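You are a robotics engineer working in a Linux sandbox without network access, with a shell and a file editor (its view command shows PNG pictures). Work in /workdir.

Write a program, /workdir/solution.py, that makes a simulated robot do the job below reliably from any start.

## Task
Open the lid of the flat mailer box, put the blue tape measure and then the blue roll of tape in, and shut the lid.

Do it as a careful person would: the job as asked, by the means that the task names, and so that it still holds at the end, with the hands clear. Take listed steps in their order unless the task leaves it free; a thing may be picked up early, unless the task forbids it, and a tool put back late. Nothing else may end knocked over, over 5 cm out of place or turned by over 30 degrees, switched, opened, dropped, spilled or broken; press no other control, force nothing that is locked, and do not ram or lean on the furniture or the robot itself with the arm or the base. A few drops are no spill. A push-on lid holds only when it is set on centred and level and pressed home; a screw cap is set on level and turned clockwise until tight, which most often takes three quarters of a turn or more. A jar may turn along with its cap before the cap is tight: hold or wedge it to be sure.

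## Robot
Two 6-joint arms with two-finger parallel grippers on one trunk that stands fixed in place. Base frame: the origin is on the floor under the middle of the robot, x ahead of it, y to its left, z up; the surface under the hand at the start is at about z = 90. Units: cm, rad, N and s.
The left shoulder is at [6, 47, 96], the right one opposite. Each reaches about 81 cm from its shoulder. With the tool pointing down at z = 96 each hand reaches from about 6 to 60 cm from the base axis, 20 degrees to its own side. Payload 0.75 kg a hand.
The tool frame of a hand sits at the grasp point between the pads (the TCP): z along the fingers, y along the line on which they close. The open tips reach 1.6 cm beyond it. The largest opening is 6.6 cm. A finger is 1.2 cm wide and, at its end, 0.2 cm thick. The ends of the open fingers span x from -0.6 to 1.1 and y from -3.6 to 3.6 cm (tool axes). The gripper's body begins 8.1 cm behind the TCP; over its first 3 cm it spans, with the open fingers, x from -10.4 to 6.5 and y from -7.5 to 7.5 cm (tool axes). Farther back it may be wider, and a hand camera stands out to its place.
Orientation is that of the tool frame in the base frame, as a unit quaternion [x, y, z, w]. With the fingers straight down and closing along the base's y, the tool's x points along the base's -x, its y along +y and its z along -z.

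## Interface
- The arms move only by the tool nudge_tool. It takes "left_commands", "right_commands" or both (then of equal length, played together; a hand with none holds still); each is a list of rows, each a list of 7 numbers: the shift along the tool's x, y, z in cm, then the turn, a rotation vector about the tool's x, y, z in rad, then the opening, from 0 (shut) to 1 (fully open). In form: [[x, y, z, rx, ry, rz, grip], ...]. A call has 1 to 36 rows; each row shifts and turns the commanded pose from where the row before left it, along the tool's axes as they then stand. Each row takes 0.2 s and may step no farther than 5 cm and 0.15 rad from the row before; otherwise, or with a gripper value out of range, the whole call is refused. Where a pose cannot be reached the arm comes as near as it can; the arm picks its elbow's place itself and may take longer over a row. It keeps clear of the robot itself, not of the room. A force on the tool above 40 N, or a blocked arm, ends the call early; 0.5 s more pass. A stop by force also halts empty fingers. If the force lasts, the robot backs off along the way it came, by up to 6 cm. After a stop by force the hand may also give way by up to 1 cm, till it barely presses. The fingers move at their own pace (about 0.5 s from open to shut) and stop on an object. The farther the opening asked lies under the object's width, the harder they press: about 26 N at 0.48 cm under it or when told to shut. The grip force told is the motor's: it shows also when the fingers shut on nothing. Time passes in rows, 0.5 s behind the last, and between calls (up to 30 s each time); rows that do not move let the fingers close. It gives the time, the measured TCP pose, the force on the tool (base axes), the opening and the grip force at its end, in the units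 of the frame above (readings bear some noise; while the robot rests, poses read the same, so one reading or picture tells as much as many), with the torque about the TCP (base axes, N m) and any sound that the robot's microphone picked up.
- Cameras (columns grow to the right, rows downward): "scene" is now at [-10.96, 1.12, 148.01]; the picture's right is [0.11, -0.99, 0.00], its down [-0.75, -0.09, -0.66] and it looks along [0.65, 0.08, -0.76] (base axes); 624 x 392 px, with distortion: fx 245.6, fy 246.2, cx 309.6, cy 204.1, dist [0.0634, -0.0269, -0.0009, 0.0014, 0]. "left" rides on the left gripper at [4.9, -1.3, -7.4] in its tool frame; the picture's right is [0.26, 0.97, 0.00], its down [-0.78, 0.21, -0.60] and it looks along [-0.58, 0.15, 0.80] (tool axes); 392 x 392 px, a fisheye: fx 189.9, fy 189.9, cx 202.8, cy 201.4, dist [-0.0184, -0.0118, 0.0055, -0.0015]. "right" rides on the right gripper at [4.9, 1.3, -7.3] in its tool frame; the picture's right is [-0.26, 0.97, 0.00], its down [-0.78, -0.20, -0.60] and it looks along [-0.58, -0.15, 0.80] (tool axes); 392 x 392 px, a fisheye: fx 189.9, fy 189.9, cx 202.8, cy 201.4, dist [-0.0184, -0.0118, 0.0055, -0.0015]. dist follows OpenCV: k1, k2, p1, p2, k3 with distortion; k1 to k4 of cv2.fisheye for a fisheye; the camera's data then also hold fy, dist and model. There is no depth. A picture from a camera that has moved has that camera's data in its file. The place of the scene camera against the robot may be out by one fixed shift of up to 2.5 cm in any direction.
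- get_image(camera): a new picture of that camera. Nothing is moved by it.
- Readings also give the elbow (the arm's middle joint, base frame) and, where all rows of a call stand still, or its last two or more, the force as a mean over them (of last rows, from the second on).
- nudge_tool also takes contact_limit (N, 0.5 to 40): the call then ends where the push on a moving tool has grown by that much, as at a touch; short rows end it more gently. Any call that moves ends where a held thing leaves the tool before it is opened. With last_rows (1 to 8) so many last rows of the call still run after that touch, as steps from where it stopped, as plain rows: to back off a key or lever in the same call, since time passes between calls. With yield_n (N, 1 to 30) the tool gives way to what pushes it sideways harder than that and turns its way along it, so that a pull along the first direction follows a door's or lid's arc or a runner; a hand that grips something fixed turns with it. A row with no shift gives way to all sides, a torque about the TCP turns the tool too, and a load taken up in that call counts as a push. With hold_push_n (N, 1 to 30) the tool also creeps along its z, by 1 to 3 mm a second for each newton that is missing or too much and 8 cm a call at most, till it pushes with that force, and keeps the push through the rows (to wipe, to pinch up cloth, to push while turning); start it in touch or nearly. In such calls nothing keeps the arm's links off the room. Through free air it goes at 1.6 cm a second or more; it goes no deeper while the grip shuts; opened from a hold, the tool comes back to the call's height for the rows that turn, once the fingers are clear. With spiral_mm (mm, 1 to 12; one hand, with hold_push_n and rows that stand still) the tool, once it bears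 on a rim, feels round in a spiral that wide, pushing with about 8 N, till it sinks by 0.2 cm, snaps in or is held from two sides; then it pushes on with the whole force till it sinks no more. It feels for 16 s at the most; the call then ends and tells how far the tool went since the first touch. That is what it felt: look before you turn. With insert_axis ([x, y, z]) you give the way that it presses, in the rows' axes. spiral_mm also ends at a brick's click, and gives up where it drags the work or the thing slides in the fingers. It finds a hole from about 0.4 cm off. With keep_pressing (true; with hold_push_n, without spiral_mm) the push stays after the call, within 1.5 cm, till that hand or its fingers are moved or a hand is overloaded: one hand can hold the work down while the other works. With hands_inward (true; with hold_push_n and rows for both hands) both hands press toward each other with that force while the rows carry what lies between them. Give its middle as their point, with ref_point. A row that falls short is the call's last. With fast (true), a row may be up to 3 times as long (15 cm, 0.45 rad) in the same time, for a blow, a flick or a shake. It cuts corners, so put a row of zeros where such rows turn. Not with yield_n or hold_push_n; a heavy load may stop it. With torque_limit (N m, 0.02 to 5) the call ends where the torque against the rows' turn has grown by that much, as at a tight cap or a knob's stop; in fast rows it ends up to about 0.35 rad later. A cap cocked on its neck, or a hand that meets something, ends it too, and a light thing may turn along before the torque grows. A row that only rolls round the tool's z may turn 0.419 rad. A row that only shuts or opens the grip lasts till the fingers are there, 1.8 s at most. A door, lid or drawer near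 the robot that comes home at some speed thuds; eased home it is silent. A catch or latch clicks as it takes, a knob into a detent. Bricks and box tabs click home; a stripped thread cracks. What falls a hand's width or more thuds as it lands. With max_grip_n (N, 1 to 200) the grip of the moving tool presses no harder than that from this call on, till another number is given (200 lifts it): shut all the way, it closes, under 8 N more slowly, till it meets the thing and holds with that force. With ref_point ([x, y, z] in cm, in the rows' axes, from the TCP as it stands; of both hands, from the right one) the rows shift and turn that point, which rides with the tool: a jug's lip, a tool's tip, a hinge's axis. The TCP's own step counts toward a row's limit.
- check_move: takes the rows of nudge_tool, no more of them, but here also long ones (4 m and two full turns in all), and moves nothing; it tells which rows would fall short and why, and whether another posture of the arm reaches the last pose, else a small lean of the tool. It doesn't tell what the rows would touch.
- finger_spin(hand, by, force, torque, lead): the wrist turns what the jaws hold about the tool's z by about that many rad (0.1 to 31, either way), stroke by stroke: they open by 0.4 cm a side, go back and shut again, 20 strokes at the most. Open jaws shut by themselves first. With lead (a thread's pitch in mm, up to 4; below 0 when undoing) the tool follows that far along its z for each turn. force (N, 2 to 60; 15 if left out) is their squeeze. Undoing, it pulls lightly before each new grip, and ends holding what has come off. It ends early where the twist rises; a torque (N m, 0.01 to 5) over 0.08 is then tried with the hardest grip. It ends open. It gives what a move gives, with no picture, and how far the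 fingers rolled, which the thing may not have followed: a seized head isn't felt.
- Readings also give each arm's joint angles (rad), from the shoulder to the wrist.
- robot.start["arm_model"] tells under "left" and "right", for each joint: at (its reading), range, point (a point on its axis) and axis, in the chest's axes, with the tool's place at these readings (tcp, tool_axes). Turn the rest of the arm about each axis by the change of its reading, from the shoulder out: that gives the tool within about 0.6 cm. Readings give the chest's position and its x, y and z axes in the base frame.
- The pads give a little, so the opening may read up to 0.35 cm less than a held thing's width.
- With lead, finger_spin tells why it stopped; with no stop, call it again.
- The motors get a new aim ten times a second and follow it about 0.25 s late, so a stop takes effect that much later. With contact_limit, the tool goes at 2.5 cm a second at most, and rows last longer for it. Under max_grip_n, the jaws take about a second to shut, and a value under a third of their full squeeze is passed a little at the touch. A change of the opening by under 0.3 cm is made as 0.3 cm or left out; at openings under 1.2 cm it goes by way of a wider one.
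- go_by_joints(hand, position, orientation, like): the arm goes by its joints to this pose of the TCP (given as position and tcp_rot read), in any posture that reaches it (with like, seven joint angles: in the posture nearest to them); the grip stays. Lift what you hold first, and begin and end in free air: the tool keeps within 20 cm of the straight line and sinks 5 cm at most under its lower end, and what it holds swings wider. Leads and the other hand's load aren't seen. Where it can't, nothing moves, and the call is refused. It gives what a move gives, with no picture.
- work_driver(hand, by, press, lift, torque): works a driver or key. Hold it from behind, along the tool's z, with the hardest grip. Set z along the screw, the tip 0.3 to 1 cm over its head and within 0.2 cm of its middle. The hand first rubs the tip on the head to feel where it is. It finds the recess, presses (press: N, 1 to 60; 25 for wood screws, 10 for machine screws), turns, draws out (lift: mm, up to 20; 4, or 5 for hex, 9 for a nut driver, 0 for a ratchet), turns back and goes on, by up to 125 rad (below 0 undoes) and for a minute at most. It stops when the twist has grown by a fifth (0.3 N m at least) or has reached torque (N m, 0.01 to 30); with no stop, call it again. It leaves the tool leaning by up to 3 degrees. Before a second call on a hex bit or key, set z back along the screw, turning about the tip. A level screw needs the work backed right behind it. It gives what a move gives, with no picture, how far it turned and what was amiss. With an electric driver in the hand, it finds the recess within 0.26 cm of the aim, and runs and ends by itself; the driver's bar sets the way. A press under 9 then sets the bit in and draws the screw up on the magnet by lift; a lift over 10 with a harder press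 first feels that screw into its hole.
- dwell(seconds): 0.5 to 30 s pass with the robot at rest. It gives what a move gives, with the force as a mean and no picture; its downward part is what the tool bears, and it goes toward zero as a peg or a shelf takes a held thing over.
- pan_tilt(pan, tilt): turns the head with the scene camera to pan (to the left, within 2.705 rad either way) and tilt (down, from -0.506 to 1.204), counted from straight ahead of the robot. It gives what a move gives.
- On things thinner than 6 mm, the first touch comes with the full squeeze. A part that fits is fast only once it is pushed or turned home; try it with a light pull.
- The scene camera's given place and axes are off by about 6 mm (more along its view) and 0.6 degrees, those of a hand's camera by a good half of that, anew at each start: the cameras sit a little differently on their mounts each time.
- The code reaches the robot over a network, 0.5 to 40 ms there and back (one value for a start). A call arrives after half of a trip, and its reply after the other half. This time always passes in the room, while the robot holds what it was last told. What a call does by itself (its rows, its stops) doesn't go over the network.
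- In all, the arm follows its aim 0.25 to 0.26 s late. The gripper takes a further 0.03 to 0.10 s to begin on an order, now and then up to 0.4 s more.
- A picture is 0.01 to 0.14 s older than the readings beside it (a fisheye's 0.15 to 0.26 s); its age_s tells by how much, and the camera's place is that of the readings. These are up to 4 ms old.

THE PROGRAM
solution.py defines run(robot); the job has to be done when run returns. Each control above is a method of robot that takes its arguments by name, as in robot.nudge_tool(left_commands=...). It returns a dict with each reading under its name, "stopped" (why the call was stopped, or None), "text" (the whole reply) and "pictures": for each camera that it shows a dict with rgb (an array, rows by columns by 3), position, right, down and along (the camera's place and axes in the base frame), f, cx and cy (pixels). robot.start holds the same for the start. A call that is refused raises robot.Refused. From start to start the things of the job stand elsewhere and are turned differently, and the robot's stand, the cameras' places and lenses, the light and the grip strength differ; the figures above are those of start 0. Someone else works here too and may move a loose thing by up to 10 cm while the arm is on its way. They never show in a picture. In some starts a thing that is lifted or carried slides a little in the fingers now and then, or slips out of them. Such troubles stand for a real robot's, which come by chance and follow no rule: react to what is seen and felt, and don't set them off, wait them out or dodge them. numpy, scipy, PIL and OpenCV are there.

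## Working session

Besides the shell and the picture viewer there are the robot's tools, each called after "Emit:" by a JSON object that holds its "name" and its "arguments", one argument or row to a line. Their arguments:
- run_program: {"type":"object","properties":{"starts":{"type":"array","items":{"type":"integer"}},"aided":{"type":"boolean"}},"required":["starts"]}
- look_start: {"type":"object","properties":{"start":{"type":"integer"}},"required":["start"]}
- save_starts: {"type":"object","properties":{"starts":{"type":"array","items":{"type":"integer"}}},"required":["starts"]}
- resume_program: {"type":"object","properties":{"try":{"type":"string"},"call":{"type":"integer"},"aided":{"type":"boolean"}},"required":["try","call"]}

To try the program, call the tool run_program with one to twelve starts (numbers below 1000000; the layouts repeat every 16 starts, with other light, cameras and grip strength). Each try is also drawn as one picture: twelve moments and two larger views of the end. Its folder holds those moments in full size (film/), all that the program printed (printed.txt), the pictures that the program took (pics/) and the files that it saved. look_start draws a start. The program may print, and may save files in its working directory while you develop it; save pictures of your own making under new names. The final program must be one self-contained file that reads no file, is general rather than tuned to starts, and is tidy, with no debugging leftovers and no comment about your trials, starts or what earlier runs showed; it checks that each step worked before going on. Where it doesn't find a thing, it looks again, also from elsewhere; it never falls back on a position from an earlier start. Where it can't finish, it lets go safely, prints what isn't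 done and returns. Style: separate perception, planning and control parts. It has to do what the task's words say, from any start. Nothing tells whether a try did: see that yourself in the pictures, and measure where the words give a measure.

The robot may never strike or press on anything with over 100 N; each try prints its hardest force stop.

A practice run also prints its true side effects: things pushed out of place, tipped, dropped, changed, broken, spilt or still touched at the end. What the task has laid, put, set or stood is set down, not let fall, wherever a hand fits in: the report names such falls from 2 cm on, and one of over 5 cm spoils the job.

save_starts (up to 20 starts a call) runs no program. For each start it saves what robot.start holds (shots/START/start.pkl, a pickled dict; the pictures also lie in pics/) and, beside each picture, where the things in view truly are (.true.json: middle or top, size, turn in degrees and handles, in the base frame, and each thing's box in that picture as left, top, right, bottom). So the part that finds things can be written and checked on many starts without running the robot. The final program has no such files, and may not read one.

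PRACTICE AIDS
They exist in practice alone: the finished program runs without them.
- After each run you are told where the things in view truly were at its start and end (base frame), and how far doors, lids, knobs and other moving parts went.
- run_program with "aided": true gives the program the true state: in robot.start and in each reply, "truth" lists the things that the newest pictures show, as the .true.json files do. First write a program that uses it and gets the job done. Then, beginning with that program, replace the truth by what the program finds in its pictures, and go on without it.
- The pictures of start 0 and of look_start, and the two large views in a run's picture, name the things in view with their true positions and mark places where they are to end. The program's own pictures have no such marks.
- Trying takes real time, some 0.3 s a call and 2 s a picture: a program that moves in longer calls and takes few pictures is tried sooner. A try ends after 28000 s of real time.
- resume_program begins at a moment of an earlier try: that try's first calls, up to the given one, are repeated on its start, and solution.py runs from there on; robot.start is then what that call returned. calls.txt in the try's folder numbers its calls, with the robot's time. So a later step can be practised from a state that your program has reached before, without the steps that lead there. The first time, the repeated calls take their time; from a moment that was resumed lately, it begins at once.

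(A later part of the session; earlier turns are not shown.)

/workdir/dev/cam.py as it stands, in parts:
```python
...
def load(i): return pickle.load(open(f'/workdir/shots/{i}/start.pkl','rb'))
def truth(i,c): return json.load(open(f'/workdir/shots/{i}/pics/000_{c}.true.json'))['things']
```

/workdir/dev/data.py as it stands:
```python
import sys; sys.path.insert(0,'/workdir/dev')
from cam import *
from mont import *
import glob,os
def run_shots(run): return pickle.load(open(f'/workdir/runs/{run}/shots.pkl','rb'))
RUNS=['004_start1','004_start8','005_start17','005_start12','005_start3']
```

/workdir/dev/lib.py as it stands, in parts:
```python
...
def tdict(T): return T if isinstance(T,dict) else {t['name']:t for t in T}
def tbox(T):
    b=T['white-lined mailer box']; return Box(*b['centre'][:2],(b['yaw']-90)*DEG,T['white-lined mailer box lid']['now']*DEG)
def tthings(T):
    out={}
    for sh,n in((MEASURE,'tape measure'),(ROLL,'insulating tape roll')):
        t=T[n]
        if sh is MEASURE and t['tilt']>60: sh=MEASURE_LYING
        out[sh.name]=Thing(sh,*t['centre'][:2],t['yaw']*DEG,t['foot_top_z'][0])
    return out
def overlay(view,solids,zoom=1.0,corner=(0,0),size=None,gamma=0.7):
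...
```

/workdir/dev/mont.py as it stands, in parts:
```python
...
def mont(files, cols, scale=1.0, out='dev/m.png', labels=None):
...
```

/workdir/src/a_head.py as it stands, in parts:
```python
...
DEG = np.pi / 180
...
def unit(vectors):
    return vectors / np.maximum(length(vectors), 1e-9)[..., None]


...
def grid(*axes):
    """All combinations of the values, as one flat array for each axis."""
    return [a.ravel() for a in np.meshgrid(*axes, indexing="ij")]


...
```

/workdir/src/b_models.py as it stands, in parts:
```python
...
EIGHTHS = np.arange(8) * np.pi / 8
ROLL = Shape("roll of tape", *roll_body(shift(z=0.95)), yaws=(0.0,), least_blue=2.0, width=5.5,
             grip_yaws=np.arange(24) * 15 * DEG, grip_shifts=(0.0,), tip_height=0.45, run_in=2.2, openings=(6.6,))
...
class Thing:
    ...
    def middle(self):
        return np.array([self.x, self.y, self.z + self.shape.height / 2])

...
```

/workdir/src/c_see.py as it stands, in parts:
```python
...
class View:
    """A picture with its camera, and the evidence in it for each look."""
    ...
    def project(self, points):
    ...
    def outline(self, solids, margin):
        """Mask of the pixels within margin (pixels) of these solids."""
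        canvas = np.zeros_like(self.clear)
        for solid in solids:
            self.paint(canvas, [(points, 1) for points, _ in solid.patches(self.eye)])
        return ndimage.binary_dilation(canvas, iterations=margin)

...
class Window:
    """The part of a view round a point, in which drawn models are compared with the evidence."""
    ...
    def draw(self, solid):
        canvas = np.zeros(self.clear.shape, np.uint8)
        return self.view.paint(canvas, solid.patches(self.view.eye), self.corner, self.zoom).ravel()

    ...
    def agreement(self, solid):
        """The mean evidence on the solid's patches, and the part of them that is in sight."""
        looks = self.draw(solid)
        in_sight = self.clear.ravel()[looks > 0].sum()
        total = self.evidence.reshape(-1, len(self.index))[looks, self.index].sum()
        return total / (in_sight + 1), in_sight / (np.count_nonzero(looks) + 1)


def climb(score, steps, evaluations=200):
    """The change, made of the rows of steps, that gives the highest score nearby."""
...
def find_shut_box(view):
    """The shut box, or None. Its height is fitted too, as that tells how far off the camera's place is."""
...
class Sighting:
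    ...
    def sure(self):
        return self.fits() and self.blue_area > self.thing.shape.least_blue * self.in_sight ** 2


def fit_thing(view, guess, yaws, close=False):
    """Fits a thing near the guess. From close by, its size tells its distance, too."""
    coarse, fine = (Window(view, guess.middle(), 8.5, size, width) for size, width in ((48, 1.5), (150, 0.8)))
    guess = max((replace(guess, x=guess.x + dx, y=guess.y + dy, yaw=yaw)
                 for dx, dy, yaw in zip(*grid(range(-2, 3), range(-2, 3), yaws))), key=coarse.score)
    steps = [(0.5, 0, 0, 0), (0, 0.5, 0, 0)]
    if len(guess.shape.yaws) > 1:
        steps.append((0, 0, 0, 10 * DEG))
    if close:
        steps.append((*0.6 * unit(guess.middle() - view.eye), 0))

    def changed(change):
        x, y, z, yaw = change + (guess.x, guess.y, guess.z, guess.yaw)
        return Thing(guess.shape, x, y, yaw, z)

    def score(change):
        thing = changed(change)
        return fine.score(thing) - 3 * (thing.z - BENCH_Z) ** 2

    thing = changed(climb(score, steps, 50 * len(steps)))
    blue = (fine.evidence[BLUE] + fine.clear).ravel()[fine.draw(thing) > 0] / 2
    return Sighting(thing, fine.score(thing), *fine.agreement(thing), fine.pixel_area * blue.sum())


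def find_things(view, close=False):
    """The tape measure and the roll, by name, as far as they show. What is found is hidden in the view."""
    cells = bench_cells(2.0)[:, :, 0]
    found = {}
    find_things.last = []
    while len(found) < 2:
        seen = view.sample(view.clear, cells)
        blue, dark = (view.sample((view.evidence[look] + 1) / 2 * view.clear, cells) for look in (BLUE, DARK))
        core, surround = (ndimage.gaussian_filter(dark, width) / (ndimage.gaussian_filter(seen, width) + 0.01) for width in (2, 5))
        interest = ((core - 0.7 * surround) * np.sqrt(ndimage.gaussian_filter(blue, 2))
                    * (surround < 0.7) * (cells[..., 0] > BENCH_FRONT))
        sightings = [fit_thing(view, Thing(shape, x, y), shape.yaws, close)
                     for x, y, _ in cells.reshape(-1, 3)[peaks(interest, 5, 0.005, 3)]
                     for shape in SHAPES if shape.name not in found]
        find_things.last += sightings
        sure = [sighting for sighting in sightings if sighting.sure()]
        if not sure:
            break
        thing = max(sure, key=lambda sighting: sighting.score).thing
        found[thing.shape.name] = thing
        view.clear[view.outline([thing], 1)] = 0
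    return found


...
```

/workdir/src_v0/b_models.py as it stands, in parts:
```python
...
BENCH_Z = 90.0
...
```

```bash
cd /workdir && cat src/e_control.py && cat dev/stub_job.py && cat dev/lib.py
```

```text
# ======================================================================================
# Control
# ======================================================================================

MAX_ROWS = 36
GRIP_FORCE = 22.0


class Link:
    """The robot together with its latest readings."""

    def __init__(self, robot):
        self.robot = robot
        self.start = robot.start
        self.readings = dict(robot.start)

    def call(self, control, **arguments):
        reply = getattr(self.robot, control)(**arguments)
        self.readings.update(reply)
        return reply

    def tool_pose(self, side):
        pose = shift(*self.readings[f"{side}_position"])
        pose[:3, :3] = Rotation.from_quat(self.readings[f"{side}_tcp_rot"]).as_matrix()
        return pose

    def width(self, side):
        return self.readings[f"{side}_width"]


class Hand:
    """Moves one hand along poses given in the base frame."""

    def __init__(self, link, side):
        self.link, self.side = link, side
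        self.arm = Arm(side, link.start)
        self.home = self.aim = self.pose()
        self.trim = np.zeros(3)
        self.opening = FULL_OPENING

    def pose(self):
        return self.link.tool_pose(self.side)

    def width(self):
        return self.link.width(self.side)

    def play(self, rows, **options):
        commands = [[*map(float, row), self.opening / FULL_OPENING] for row in rows]
        return self.link.call("nudge_tool", **{f"{self.side}_commands": commands}, **options)

    def follow(self, path, step=2.5, **options):
        """Goes through the poses at up to step cm a row. Returns why it was stopped, or None."""
        rows, aims = [], []
        aim = self.aim
        for pose in shift(*self.trim) @ np.reshape(path, (-1, 4, 4)):
            change = np.linalg.inv(aim) @ pose
            spin = rotation_vector(change)
            count = int(max(length(origin(change)) / step, length(spin) / 0.13)) + 1
            for k in range(count):
                move = twist(-spin * k / count)[:3, :3] @ origin(change) / count
                rows.append([*move, *spin / count])
                aim = aim @ shift(*move) @ twist(spin / count)
                aims.append(aim)
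        for first in range(0, len(rows), MAX_ROWS):
            batch = rows[first:first + MAX_ROWS]
            reply = self.play(batch, **options)
            self.aim = aims[first + len(batch) - 1]
            why = reply["stopped"] or ("out of reach" if "out of reach" in reply["text"] else None)
            if why:
                self.aim, self.trim = self.pose(), np.zeros(3)
                return why
        return None

    def move(self, path, **options):
        why = self.follow(path, **options)
        if why:
            raise Trouble(f"the {self.side} hand was stopped: {why}")

    def travel(self, room, goal, load=None):
        """Goes to the goal by a free way; load are the balls round a thing in the hand."""
        balls = hand_balls(self.width())
        if load is not None:
            balls = np.vstack([balls, load])
        path = plan_travel(self.arm, room, shift(*-self.trim) @ self.aim, goal, balls)
        self.trim = np.zeros(3)
        self.move(path)

    def settle(self, goal, tolerance=0.3, weights=(1, 1, 1)):
        """Goes to a goal nearby and takes out what the soft joints leave of the way."""
        self.move(goal, step=1.5)
        for _ in range(3):
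            error = (origin(goal) - origin(self.pose())) * weights
            if length(error) < tolerance:
                break
            self.trim = np.clip(self.trim + 0.8 * error, -2, 2)
            self.move(goal, step=1.5)

    def set_fingers(self, opening, **options):
        self.opening = opening
        return self.play([np.zeros(6)], **options)


import pickle
class TC:
    def __init__(s,bl): s.bl=bl
    def distance(s,p): return np.min([b.distance(p) for b in s.bl],0)
class Job:
    def __init__(s,robot):
        s.link=Link(robot); s.hands={h:Hand(s.link,h) for h in('left','right')}; s.T={}; s.shots=[]; s.note(robot.start)
    def note(s,o):
        for t in o.get('truth',[]): s.T[t['name']]=t
        b=s.T['white-lined mailer box']; s.box=Box(*b['centre'][:2],(b['yaw']-90)*DEG,s.T['white-lined mailer box lid']['now']*DEG)
        s.things={sh.name:Thing(sh,*s.T[n]['centre'][:2],s.T[n]['yaw']*DEG,s.T[n]['foot_top_z'][0]) for sh,n in((MEASURE,'tape measure'),(ROLL,'insulating tape roll')) if n in s.T}
    def look(s,cam,tag):
        o=s.link.call('get_image',camera=cam); s.note(o)
        s.shots.append(dict(tag=tag,cam=cam,pic=o['pictures'][cam],readings={k:v for k,v in s.link.readings.items() if k not in('pictures','truth','text','arm_model')},truth=dict(s.T),seen=[t['name'] for t in o['truth']]))
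    def room(s,without=None,lid=True):
        g=s.T['staple gun']; P=shift(*g['centre'][:2],90)@turn(Z,g['yaw']*DEG)
        cl=TC([Block(P,(-9.7,-1.6,0),(9.7,1.6,12)),Block(P,(-8,-1.6,0),(4,1.6,16.5)),Block(shift(),(s.box.x+20,-100,90),(200,100,110))])
        return Room(s.box.wall_blocks()+[s.box.flap_block()]+([s.box.lid_block()] if lid else [])+[t.block() for n,t in s.things.items() if n!=without],cl)
    def state(s,tag):
        if tag in('start','gripped','forked','down') or tag.startswith('before'): return
        print(tag,'box %.1f %.1f %.0f lid %.1f flap %s'%(s.box.x,s.box.y,s.box.heading/DEG,s.box.lid/DEG,s.T.get('white-lined mailer box end flap',{}).get('now')),[(s.T[n]['centre'],s.T[n]['yaw'],s.T[n]['tilt']) for n in('tape measure','insulating tape roll')])
    def fork(s,H,end,leave):
        sw=plan_swing(H.arm,s.room(lid=False),s.box,end,leave)
        p0=sw.poses(s.box,s.box.lid)
        H.travel(s.room(),backed_off(p0)); H.settle(backed_off(p0)); s.look(H.side,'prefork'); s.look('scene','prefork')
        p0=sw.poses(s.box,s.box.lid)
        H.settle(p0); s.look(H.side,'fork'); s.state('forked')
        return sw
    def swing(s,H,sw,a,b):
        box=s.box; print('swing r',sw.radius,'flip',round(sw.flip),'pitch',(sw.pitches/DEG).round(),'slant',(sw.slants/DEG).round())
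        out=[]
        for part in np.array_split(np.linspace(a,b,int(abs(b-a)/(3.5*DEG))+2)[1:],5):
            H.move(sw.poses(box,part)); s.look('scene','swinging'); out.append('%.0f:(%.1f %.1f %.0f lid %.0f)'%(part[-1]/DEG,s.box.x,s.box.y,s.box.heading/DEG,s.box.lid/DEG))
        print(*out); s.look(H.side,'swung')
    def run(s):
        s.link.call('pan_tilt',pan=0.0,tilt=0.8); s.look('scene','start'); s.state('start')
        L,R=s.hands['left'],s.hands['right']; near=np.cos(s.box.heading)>0
        ye=s.box.y+21
        for x,y,z,yaw,lean in((36,ye+13,113,-90,0),(42,ye+16,113,0,15)):
            L.travel(s.room(),shift(x,y,z)@turn(Z,yaw*DEG)@turn(Y,-lean*DEG)@DOWN); s.look('left','survey')
        s.look('scene','survey')
        if near:
            R.move(between(R.aim,shift(20,-88,113)@turn(Z,-70*DEG)@DOWN))
        H=L if near else R; end=(150 if near else 108)*DEG
        if not near:
            R.travel(s.room(),shift(s.box.x,s.box.y-21-10,113)@turn(Z,90*DEG)@DOWN); s.look('right','survey')
        sw=s.fork(H,end,near); s.swing(H,sw,0,end)
        if near:
            H.move(backed_off(sw.poses(s.box,end)),step=1.5); s.look(H.side,'left lid')
        for sh in(MEASURE,ROLL):
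            s.pack(L,sh)
        L.travel(s.room(),shift(36,ye+13,113)@turn(Z,-90*DEG)@DOWN); s.look('left','packed'); s.look('scene','packed')
        if near: sw=s.fork(H,0,True); end=s.box.lid
        s.swing(H,sw,end,0)
        H.move(backed_off(sw.poses(s.box,0)),step=1.5); s.look(H.side,'left lid')
        H.travel(s.room(),H.home); s.look('scene','end'); s.state('end')
    def pack(s,H,sh):
        for attempt in range(3):
            s.look('scene','before pick'); s.state('before '+sh.name)
            th=s.things[sh.name]; room=s.room(sh.name)
            extra=hindrance(H.arm,room,s.box,ROLL) if sh is MEASURE else None
            g=plan_transfer(H.arm,room,s.box,th,extra); H.opening=g.opening
            H.travel(s.room(),shift(z=HOVER)@th.pose()@g.in_thing); s.look(H.side,'hover '+sh.name)
            if np.hypot(th.x-s.things[sh.name].x,th.y-s.things[sh.name].y)>1: s.state('MOVED'); continue
            top=sh.hull[:,2].max()-sh.tip_height
            goal=th.pose()@g.in_thing
            H.settle(shift(z=top+1.0)@goal,0.2); s.look(H.side,'near '+sh.name)
            H.settle(goal,0.25); s.look(H.side,'at '+sh.name); print('lean',round(g.lean/DEG),'F',s.link.readings['left_force'],'err',np.round(origin(H.pose())-origin(goal),2),'trim',H.trim.round(2))
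            H.set_fingers(0,max_grip_n=GRIP_FORCE); print('width',H.width()); s.look(H.side,'grip '+sh.name); s.state('gripped')
            place,_=plan_drop(H.arm,room,s.box,sh,g.in_thing,extra); tool=place@g.in_thing
            try:
                H.move(shift(z=2.5)@goal,step=1.0); pass
                load=np.column_stack([to_local(g.in_thing,sh.hull[::2]),np.zeros(len(sh.hull[::2]))])
                H.travel(room,shift(z=2.5)@tool,load); pass
                s.look(H.side,'over '+sh.name); s.state('over')
            except Trouble as e:
                print('TROUBLE',e,H.width()); s.look(H.side,'lost '+sh.name); s.look('scene','lost'); s.state('lost'); H.set_fingers(6.6); H.move(shift(z=6)@H.aim); continue
            H.settle(shift(z=1.5)@tool,0.4)
            print('down',H.follow(shift(z=-0.5)@tool,step=0.4,contact_limit=7),np.round(origin(H.pose())-origin(tool),2),s.link.readings['left_force'])
            s.look(H.side,'down '+sh.name); s.state('down')
            H.set_fingers(release_opening(sh)); H.move(shift(z=11)@tool,step=1.5); s.look(H.side,'placed '+sh.name); s.state('placed')
            H.opening=6.6
            return
def run(robot):
    j=Job(robot)
    try: j.run()
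    finally: pickle.dump(dict(start=robot.start,shots=j.shots),open('shots.pkl','wb'))
import sys; sys.path.insert(0,'/workdir/dev')
import glob
_src=''.join(open(f).read() for f in sorted(glob.glob('/workdir/src/*.py')))
exec(compile(_src,'all','exec'))
from data import load,truth,run_shots,RUNS,mont,pickle
np.set_printoptions(precision=2, suppress=True, linewidth=200)
def tdict(T): return T if isinstance(T,dict) else {t['name']:t for t in T}
def tbox(T):
    b=T['white-lined mailer box']; return Box(*b['centre'][:2],(b['yaw']-90)*DEG,T['white-lined mailer box lid']['now']*DEG)
def tthings(T):
    out={}
    for sh,n in((MEASURE,'tape measure'),(ROLL,'insulating tape roll')):
        t=T[n]
        if sh is MEASURE and t['tilt']>60: sh=MEASURE_LYING
        out[sh.name]=Thing(sh,*t['centre'][:2],t['yaw']*DEG,t['foot_top_z'][0])
    return out
def overlay(view,solids,zoom=1.0,corner=(0,0),size=None,gamma=0.7):
    im=view.lens['rgb'][:,:,::-1]; corner=np.array(corner,float)
    size=size or (int(im.shape[1]*zoom),int(im.shape[0]*zoom))
    im=cv2.warpAffine(np.ascontiguousarray(im),np.column_stack([np.eye(2),-corner])*zoom,size,flags=cv2.INTER_CUBIC)
    im=np.clip((im/255.)**gamma*255,0,255).astype(np.uint8)
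    for s in solids:
        c=view.paint(np.zeros(im.shape[:2],np.uint8),s.patches(view.eye),corner,zoom)
        e=(c!=np.roll(c,1,0))|(c!=np.roll(c,1,1)); im[e]=(0,255,0)
    return im
def tool(readings,side):
    p=shift(*readings[side+'_position']); p[:3,:3]=Rotation.from_quat(readings[side+'_tcp_rot']).as_matrix(); return p
def moved_balls(pose,b): return np.column_stack([transform(pose,b[:,:3]),b[:,3]])
def hview(s):
    v=View(s['pic']); v.hide(moved_balls(tool(s['readings'],s['cam']),finger_balls(s['readings'][s['cam']+'_width']))); return v
```

```bash
cd /workdir && cat dev/t_hand.py; echo ------; cat dev/t_things.py; echo ------; cat dev/t_clutter.py; echo ------; cat dev/t_plan.py; echo -----; cat dev/data.py; ls runs
```

```text
from lib import *
import time
ims=[];lab=[]
for run in RUNS:
    for i,s in enumerate(run_shots(run)['shots']):
        w=s['tag'].split(' ',1)
        if w[0] not in('hover','near','at','placed'): continue
        th=tthings(s['truth'])[w[1]]; v=hview(s); t=time.time()
        g=replace(th,x=th.x+0.7,y=th.y-0.6)
        r=fit_thing(v,g,[0.] if th.shape is ROLL else th.yaw+np.array([-25,-8,9,26])*DEG,True); f=r.thing
        tp=tool(s['readings'],'left'); e=f.middle()-th.middle()
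        print(run[-2:],i,s['tag'][:11].ljust(11),'err',e,'tool-frame',e@tp[:3,:3],'yaw %.0f'%(wrap(f.yaw-th.yaw)/DEG if th.shape is not ROLL else 0),np.array([r.score,r.agreement,r.in_sight,r.blue_area]),r.sure(),'%.2fs'%(time.time()-t))
        if w[0] in('near','at'):
            im=overlay(v,[f],1.0); im[v.clear==0]=im[v.clear==0]//2+np.array([0,0,60],np.uint8); ims.append(im[:300]); lab.append(f'{run[-2:]}:{i}')
mont(ims,4,1,'/workdir/dev/m0.png',lab)
------
from lib import *
import time
ims=[]
for i in range(16):
    st=load(i); T=tdict(truth(i,'scene')); tb=tbox(T); v=View(st['pictures']['scene'])
    b=find_shut_box(v); off=np.array([tb.x-b.x,tb.y-b.y,90-b.z]); v=View(st['pictures']['scene'],off); t=time.time()
    F=find_things(v); tt=tthings(T); print(i,'%.1fs'%(time.time()-t),end=' ')
    for n,th in tt.items():
        if n in F:
            f=F[n]; s=[s for s in find_things.last if s.thing is f][0]
            print(n[:4],'L' if f.shape is MEASURE_LYING else '',np.array([f.x-th.x,f.y-th.y]),'%.0f'%(wrap(2*(f.yaw-th.yaw))/2/DEG if th.shape is MEASURE else 0),np.array([s.score,s.agreement,s.blue_area]),end=' ')
        else: print(n,'MISSING',end=' ')
    rest=[s for s in find_things.last if not any(s.thing.shape is f.shape and length(s.thing.middle()-f.middle())<2 for f in F.values())]
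    print('| rest',[(SHAPES.index(s.thing.shape),round(s.thing.x),round(s.thing.y),round(float(s.score),1),round(float(s.agreement),2),round(float(s.blue_area),2)) for s in sorted(rest,key=lambda s:-s.score)[:2]])
    c=v.project(np.mean([t.middle() for t in tt.values()],0))
    ims.append(overlay(v,F.values(),3,c-(65,47),(392,280)))
mont(ims,4,1,'/workdir/dev/m0.png',list(range(16)))
------
from lib import *
import time
ims=[]
for i in range(16):
    st=load(i); T=tdict(truth(i,'scene')); tb=tbox(T); v=View(st['pictures']['scene'])
    b=find_shut_box(v); off=np.array([tb.x-b.x,tb.y-b.y,90-b.z]); v=View(st['pictures']['scene'],off); b=replace(b,x=tb.x,y=tb.y,z=90)
    F=find_things(v); t=time.time(); H=clutter_heights(v,b,list(F.values())); C=Clutter(H)
    g=T['staple gun']; P=shift(*g['centre'][:2],90)@turn(Z,g['yaw']*DEG)
    gp=transform(P,cuboid(np.linspace(-9.4,9.4,8),(-1.4,),(1,5))); lev=np.array(T['staple gun lever']['handles'][0])
    print(i,list(F),'gun pts dist',C.distance(gp).max().round(1),'lever',C.distance(lev[None]).round(1),'%.2f'%(time.time()-t))
    im=cv2.applyColorMap((H*11).astype(np.uint8),cv2.COLORMAP_TURBO); im=cv2.resize(im,None,fx=4,fy=4,interpolation=cv2.INTER_NEAREST)
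    def poly(P,c): cv2.polylines(im,[cv2.convexHull(np.round((P[:,[1,0]]-(-75.5,9.5))*4).astype(np.int32))],True,c,1)
    poly(transform(P,cuboid((-9.65,9.65),(-1.4,1.4),(0,))),(255,255,255)); poly(b.lid_block().corners(),(255,255,255))
    for th in tthings(T).values(): poly(transform(th.pose(),th.shape.hull),(255,255,0))
    ims.append(np.ascontiguousarray(im[::-1,::-1][:230]))
mont(ims,3,0.85,'/workdir/dev/m0.png',list(range(16)))
------
from lib import *
import time
C=pickle.load(open('/workdir/dev/clutter.pkl','rb'))
for i in [int(a) for a in sys.argv[1:]] or range(16):
    st=load(i); T=tdict(truth(i,'scene')); box=tbox(T); things=tthings(T); cl=Clutter(C[i]); arm=Arm('left',st)
    near=np.cos(box.heading)>0
    def room(without=None): return Room(box.wall_blocks()+[box.flap_block(),box.lid_block(),Block(shift(),(box.x+20,box.y-30,90),(200,box.y+25,110))]+[t.block() for n,t in things.items() if n!=without],cl)
    p=plan_show(arm,room(),box,np.array([-11,0,148.]))
    print(i,'B' if near else 'A','show',origin(p).round(0),end=' ')
    box.lid=(150 if near else 100)*DEG
    for sh in (MEASURE,ROLL):
        t=time.time(); th=things[sh.name]; r=room(sh.name); ex=hindrance(arm,r,box,ROLL) if sh is MEASURE else None
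        g=plan_transfer(arm,r,box,th,ex); pl,c=plan_drop(arm,r,box,sh,g.in_thing,ex); tool=pl@g.in_thing
        print('|',sh.name[:4],'lean %.0f'%(np.arccos(-g.in_thing[2,2])/DEG),'op',g.opening,'pick cl %.1f'%r.clearance(th.pose()@g.stations,hand_balls(g.opening)).min(),
          'drop',origin(pl)[:2].round(0),'cl %.1f'%r.clearance(shift(z=np.array([0,3,6,10.]))@tool,hand_balls(release_opening(sh))).min(),'gap %.1f'%r.distance(transform(pl,sh.hull)).min(),
          'span %.1f'%length(arm.posture(tool)[1]-arm.shoulder),'%.0fs'%(time.time()-t),end=' ')
        things[sh.name]=Thing(sh,*origin(pl)[:2],np.arctan2(pl[1,0],pl[0,0]),90.4)
    print(flush=True)
print(arm.upper+arm.fore,arm.hand)
-----
import sys; sys.path.insert(0,'/workdir/dev')
from cam import *
from mont import *
import glob,os
def run_shots(run): return pickle.load(open(f'/workdir/runs/{run}/shots.pkl','rb'))
RUNS=['004_start1','004_start8','005_start17','005_start12','005_start3']
002_start0
003_start8
004_start1
004_start8
005_start12
005_start14
005_start17
005_start3
```

```bash
cd /workdir && python - <<'EOF'
import re
p='src/c_see.py'; s=open(p).read()
old=s[s.index('def fit_thing('):s.index('def find_things(')]
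new='''def fit_thing(view, guess, yaws, close=False):
    """Fits a thing near the guess. From close by, its size tells its distance, too."""
    coarse, fine = (Window(view, guess.middle(), 8.5, size, width) for size, width in ((72, 1.2), (150, 0.8)))
    steps = [(0.5, 0, 0, 0), (0, 0.5, 0, 0)]
    if len(guess.shape.yaws) > 1:
        steps.append((0, 0, 0, 10 * DEG))
    if close:
        steps.append((*0.6 * unit(guess.middle() - view.eye), 0))

    def changed(thing, change):
        x, y, z, yaw = change + (thing.x, thing.y, thing.z, thing.yaw)
        return Thing(thing.shape, x, y, yaw, z)

    def score(thing):
        return fine.score(thing) - 3 * (thing.z - BENCH_Z) ** 2

    def refined(thing):
        return changed(thing, climb(lambda change: score(changed(thing, change)), steps, 50 * len(steps)))

    guesses = [max((replace(guess, x=guess.x + dx, y=guess.y + dy, yaw=yaw) for dx, dy in zip(*grid(range(-3, 4), range(-3, 4)))),
                   key=coarse.score) for yaw in yaws]
    thing = max(map(refined, sorted(guesses, key=score)[-3:]), key=score)
    blue = (fine.evidence[BLUE] + fine.clear).ravel()[fine.draw(thing) > 0] / 2
    return Sighting(thing, fine.score(thing), *fine.agreement(thing), fine.pixel_area * blue.sum())


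'''
s=s.replace(old,new); open(p,'w').write(s)
EOF
cd dev && python t_things.py
```

```text
0 2.3s tape  [0.17 0.34] -0 [21.89  0.69  8.3 ] roll  [0.03 0.2 ] 0 [21.31  0.96  6.74] | rest [(1, 41, 39, 16.3, 0.63, 7.48), (0, 49, -72, 11.1, 0.32, 1.63)]
1 2.7s tape  [-0.21  0.22] -1 [23.48  0.61  9.12] roll  [-0.3   0.21] 0 [27.68  1.28 11.04] | rest [(1, 42, 31, 15.9, 0.32, 10.68), (1, 35, 33, 14.9, 0.38, 9.72)]
2 4.2s tape  [0.81 0.58] -2 [15.4   0.65  4.63] roll  [0.25 0.44] 0 [30.79  1.21 11.83] | rest [(1, 32, 19, 12.7, -0.05, 11.52), (0, 33, 20, 8.4, -0.23, 9.49)]
3 4.2s tape  [-0.38 -0.02] 4 [21.1   0.72  6.57] roll  [-0.46 -0.04] 0 [34.91  1.29 13.9 ] | rest [(1, 30, 34, 16.0, 0.04, 13.39), (1, 48, 40, 13.0, 0.53, 6.67)]
4 2.5s tape  [-0.09 -0.06] 1 [23.38  0.74 10.25] roll  [ 0.11 -0.08] 0 [22.08  1.04  7.43] | rest [(1, 31, 32, 15.6, 0.53, 10.91), (2, 33, 34, 10.5, 0.73, 7.16)]
5 1.9s tape  [0.71 0.35] 0 [21.08  0.66  7.05] roll  [0.55 0.33] 0 [10.65  0.85  1.91] | rest [(1, 49, 23, 14.3, 0.47, 4.89), (1, 45, 21, 12.0, 0.39, 7.16)]
6 5.0s tape  [2.42 0.15] -29 [12.97  0.71  1.11] roll  [-0.01  0.04] 0 [25.85  1.19  9.21] | rest [(1, 41, 23, 12.9, 0.05, 8.96), (1, 44, -69, 10.8, 0.62, 0.39)]
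7 3.0s tape  [-0.28  0.21] 2 [23.11  0.58  8.17] roll  [-0.33  0.21] 0 [21.27  1.08  7.08] | rest [(1, 39, 39, 16.3, 0.43, 9.01), (2, 39, 39, 13.4, 0.62, 8.67)]
8 2.9s tape  [0.17 0.11] -4 [37.09  0.87 17.61] roll  [0.01 0.04] 0 [36.3   1.22 13.72] | rest [(1, 41, 38, 24.9, 0.72, 17.06), (2, 40, 37, 19.6, 0.71, 17.55)]
9 2.9s tape  [-0.24  0.19] -1 [21.85  0.71  3.87] roll  [-0.49  0.2 ] 0 [38.23  1.33 15.43] | rest [(1, 28, 19, 18.9, 0.14, 15.09), (0, 30, 20, 10.7, -0.07, 12.49)]
10 3.6s tape  [0.65 0.95] -3 [14.71  0.8   5.22] roll  [-0.22  0.38] 0 [18.95  0.94  7.24] | rest [(1, 56, 37, 9.4, 0.47, 4.88), (1, 56, 37, 9.4, 0.47, 4.88)]
11 4.0s tape  [0.6  0.28] -4 [32.38  0.89 13.29] roll  [0.39 0.35] 0 [33.51  1.21 12.36] | rest [(1, 45, 28, 24.2, 0.76, 12.56), (1, 45, 28, 24.2, 0.76, 12.56)]
12 3.3s tape  [0.16 0.38] -2 [15.58  0.65  4.81] roll  [0.15 0.23] 0 [17.82  0.86  5.26] | rest [(1, 30, 15, 10.1, 0.35, 4.12), (1, 30, 15, 10.1, 0.35, 4.12)]
13 2.0s tape  [0.15 0.16] -1 [30.46  0.88 13.11] roll  [0.16 0.11] 0 [23.    1.09  7.87] | rest [(1, 37, 29, 20.8, 0.65, 13.7), (2, 39, 30, 12.4, 0.8, 8.93)]
14 3.5s tape  [-0.53  0.16] 3 [23.03  0.79  2.98] roll  [-0.63 -0.06] 0 [28.18  1.21 10.12] | rest [(1, 37, 6, 14.1, 0.06, 9.86), (1, 73, 50, 10.3, 0.34, 0.43)]
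15 3.4s tape  [-0.8  -0.01] -1 [17.6   0.71  3.19] roll  [-1.03  0.21] 0 [23.76  1.19  8.57] | rest [(1, 47, 21, 11.8, 0.03, 8.13), (1, 77, 52, 10.0, 0.42, 0.41)]
```

```bash
cd /workdir/dev && cat > t6.py <<'EOF'
from lib import *
i=6
st=load(i); T=tdict(truth(i,'scene')); tb=tbox(T); v=View(st['pictures']['scene'])
b=find_shut_box(v); off=np.array([tb.x-b.x,tb.y-b.y,90-b.z]); v=View(st['pictures']['scene'],off)
F=find_things(v); tt=tthings(T); th=tt['tape measure']; print(th.x,th.y,th.yaw/DEG)
for s in find_things.last: print(SHAPES.index(s.thing.shape),np.array([s.thing.x,s.thing.y,s.thing.yaw/DEG,s.score,s.agreement,s.blue_area]))
v=View(st['pictures']['scene'],off); v.clear[v.outline([F['roll of tape']],1)]=0
s=fit_thing(v,th,[th.yaw]); print('from truth',np.array([s.thing.x,s.thing.y,s.thing.yaw/DEG,s.score,s.agreement,s.blue_area]))
c=v.project(th.middle())
ims=[overlay(v,x,8,c-(30,30),(480,480)) for x in ([],[th],[F['tape measure']],[s.thing])]
mont(ims,4,0.8,'/workdir/dev/m0.png',['raw','true','found','from truth'])
EOF
python t6.py
```

```text
46.1 37.3 29.999999999999996
0 [ 41.79  23.24 111.95   9.19  -0.14   8.01]
1 [40.53 22.74 19.37 12.92  0.05  8.96]
2 [42.19 23.44  0.   25.85  1.19  9.21]
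0 [ 48.52  37.45 180.63  12.97   0.71   1.11]
1 [ 51.25  39.06 -16.12   9.17   0.53   0.66]
2 [49.03 39.33  0.    4.74  0.36  0.62]
0 [54.19 33.9  79.46 10.43  0.54  0.02]
1 [ 56.11  35.55 263.6   10.57   0.64   0.07]
2 [54.76 31.19  0.    6.36  0.41  0.38]
0 [ 48.52  37.45 180.63  12.97   0.71   1.11]
1 [ 51.25  39.06 -16.12   9.17   0.53   0.66]
0 [54.19 33.9  79.46 10.43  0.54  0.02]
1 [ 56.11  35.55 263.6   10.57   0.64   0.07]
0 [ 42.17 -66.99  -6.97   9.75   0.41   0.22]
1 [ 44.1  -69.11 265.53  10.84   0.62   0.39]
from truth [46.87 37.4  24.83 14.29  0.82  0.96]
```

View /workdir/dev/m0.png

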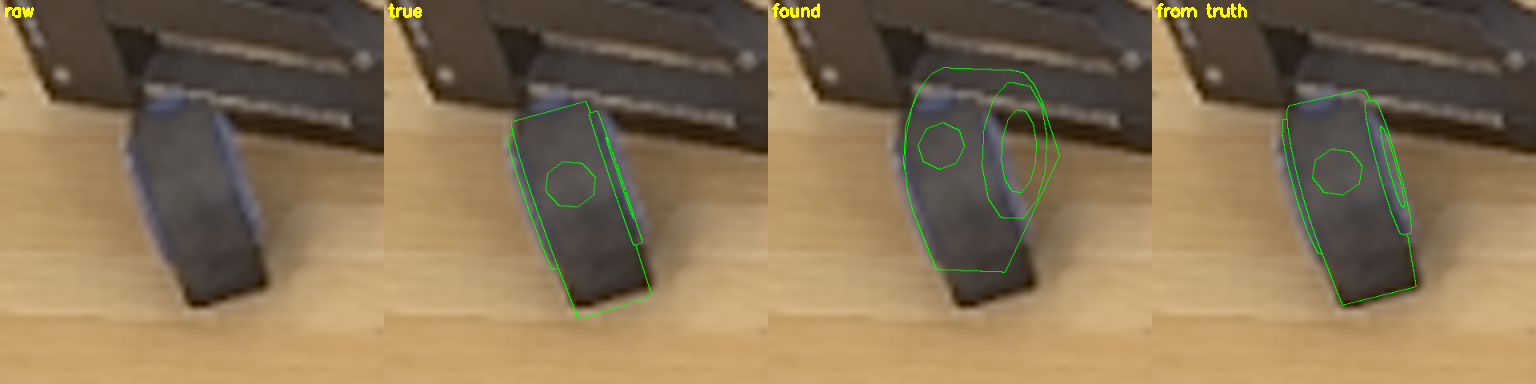

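```bash
cd /workdir && python - <<'EOF'
p='src/c_see.py'; s=open(p).read()
s=s.replace('''        thing = max(sure, key=lambda sighting: sighting.score).thing
        found''','''        first = max(sure, key=lambda sighting: sighting.score)
        second = fit_thing(view, first.thing, first.thing.shape.yaws, close)
        find_things.last.append(second)
        thing = (second if second.sure() and second.score > first.score else first).thing
        found''')
open(p,'w').write(s)
EOF
cd dev && python t_things.py | cut -c1-110
```

```text
0 2.7s tape  [0.17 0.34] -0 [21.89  0.69  8.3 ] roll  [0.05 0.24] 0 [21.77  0.97  6.95] | rest [(1, 41, 39, 16
1 4.1s tape  [-0.21  0.22] -1 [23.48  0.61  9.12] roll  [-0.3   0.21] 0 [28.59  1.28 11.59] | rest [(1, 42, 31
2 6.2s tape  [0.81 0.58] -2 [15.4   0.65  4.63] roll  [0.18 0.45] 0 [31.59  1.21 12.31] | rest [(1, 32, 19, 12
3 6.6s tape  [-0.38 -0.02] 4 [21.1   0.72  6.57] roll  [-0.47 -0.04] 0 [35.91  1.29 14.5 ] | rest [(1, 30, 34,
4 4.0s tape  [-0.09 -0.06] 1 [23.38  0.74 10.25] roll  [ 0.13 -0.04] 0 [22.78  1.03  7.78] | rest [(1, 31, 32,
5 2.5s tape  [0.71 0.35] 0 [21.08  0.66  7.05] roll  [0.56 0.27] 0 [10.77  0.85  1.93] | rest [(1, 49, 23, 14.
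6 4.2s tape  [0.69 0.07] -5 [14.66  0.81  0.97] roll  [-0.04  0.09] 0 [26.66  1.18  9.57] | rest [(1, 41, 23, 
7 2.1s tape  [-0.28  0.21] 2 [23.11  0.58  8.17] roll  [-0.3   0.28] 0 [21.92  1.09  7.39] | rest [(1, 39, 39,
8 2.0s tape  [0.17 0.11] -4 [37.09  0.87 17.61] roll  [0.   0.05] 0 [37.28  1.23 14.15] | rest [(1, 41, 38, 24
9 2.8s tape  [-0.24  0.19] -1 [21.85  0.71  3.87] roll  [-0.47  0.21] 0 [39.05  1.35 15.97] | rest [(1, 28, 19
10 3.3s tape  [0.65 0.95] -3 [14.71  0.8   5.22] roll  [-0.25  0.36] 0 [19.54  0.94  7.62] | rest [(1, 56, 37,
11 3.7s tape  [0.6  0.28] -4 [32.38  0.89 13.29] roll  [0.44 0.3 ] 0 [34.38  1.22 12.87] | rest [(1, 45, 28, 2
12 3.5s tape  [0.16 0.38] -2 [15.58  0.65  4.81] roll  [0.21 0.24] 0 [18.5   0.87  5.51] | rest [(1, 30, 15, 1
13 1.9s tape  [0.15 0.16] -1 [30.46  0.88 13.11] roll  [0.14 0.13] 0 [23.62  1.1   8.17] | rest [(1, 37, 29, 2
14 3.3s tape  [-0.53  0.16] 3 [23.03  0.79  2.98] roll  [-0.64 -0.01] 0 [28.93  1.21 10.52] | rest [(1, 37, 6,
15 3.2s tape  [-0.8  -0.01] -1 [17.6   0.71  3.19] roll  [-1.08  0.14] 0 [24.53  1.19  8.96] | rest [(1, 47, 2
```

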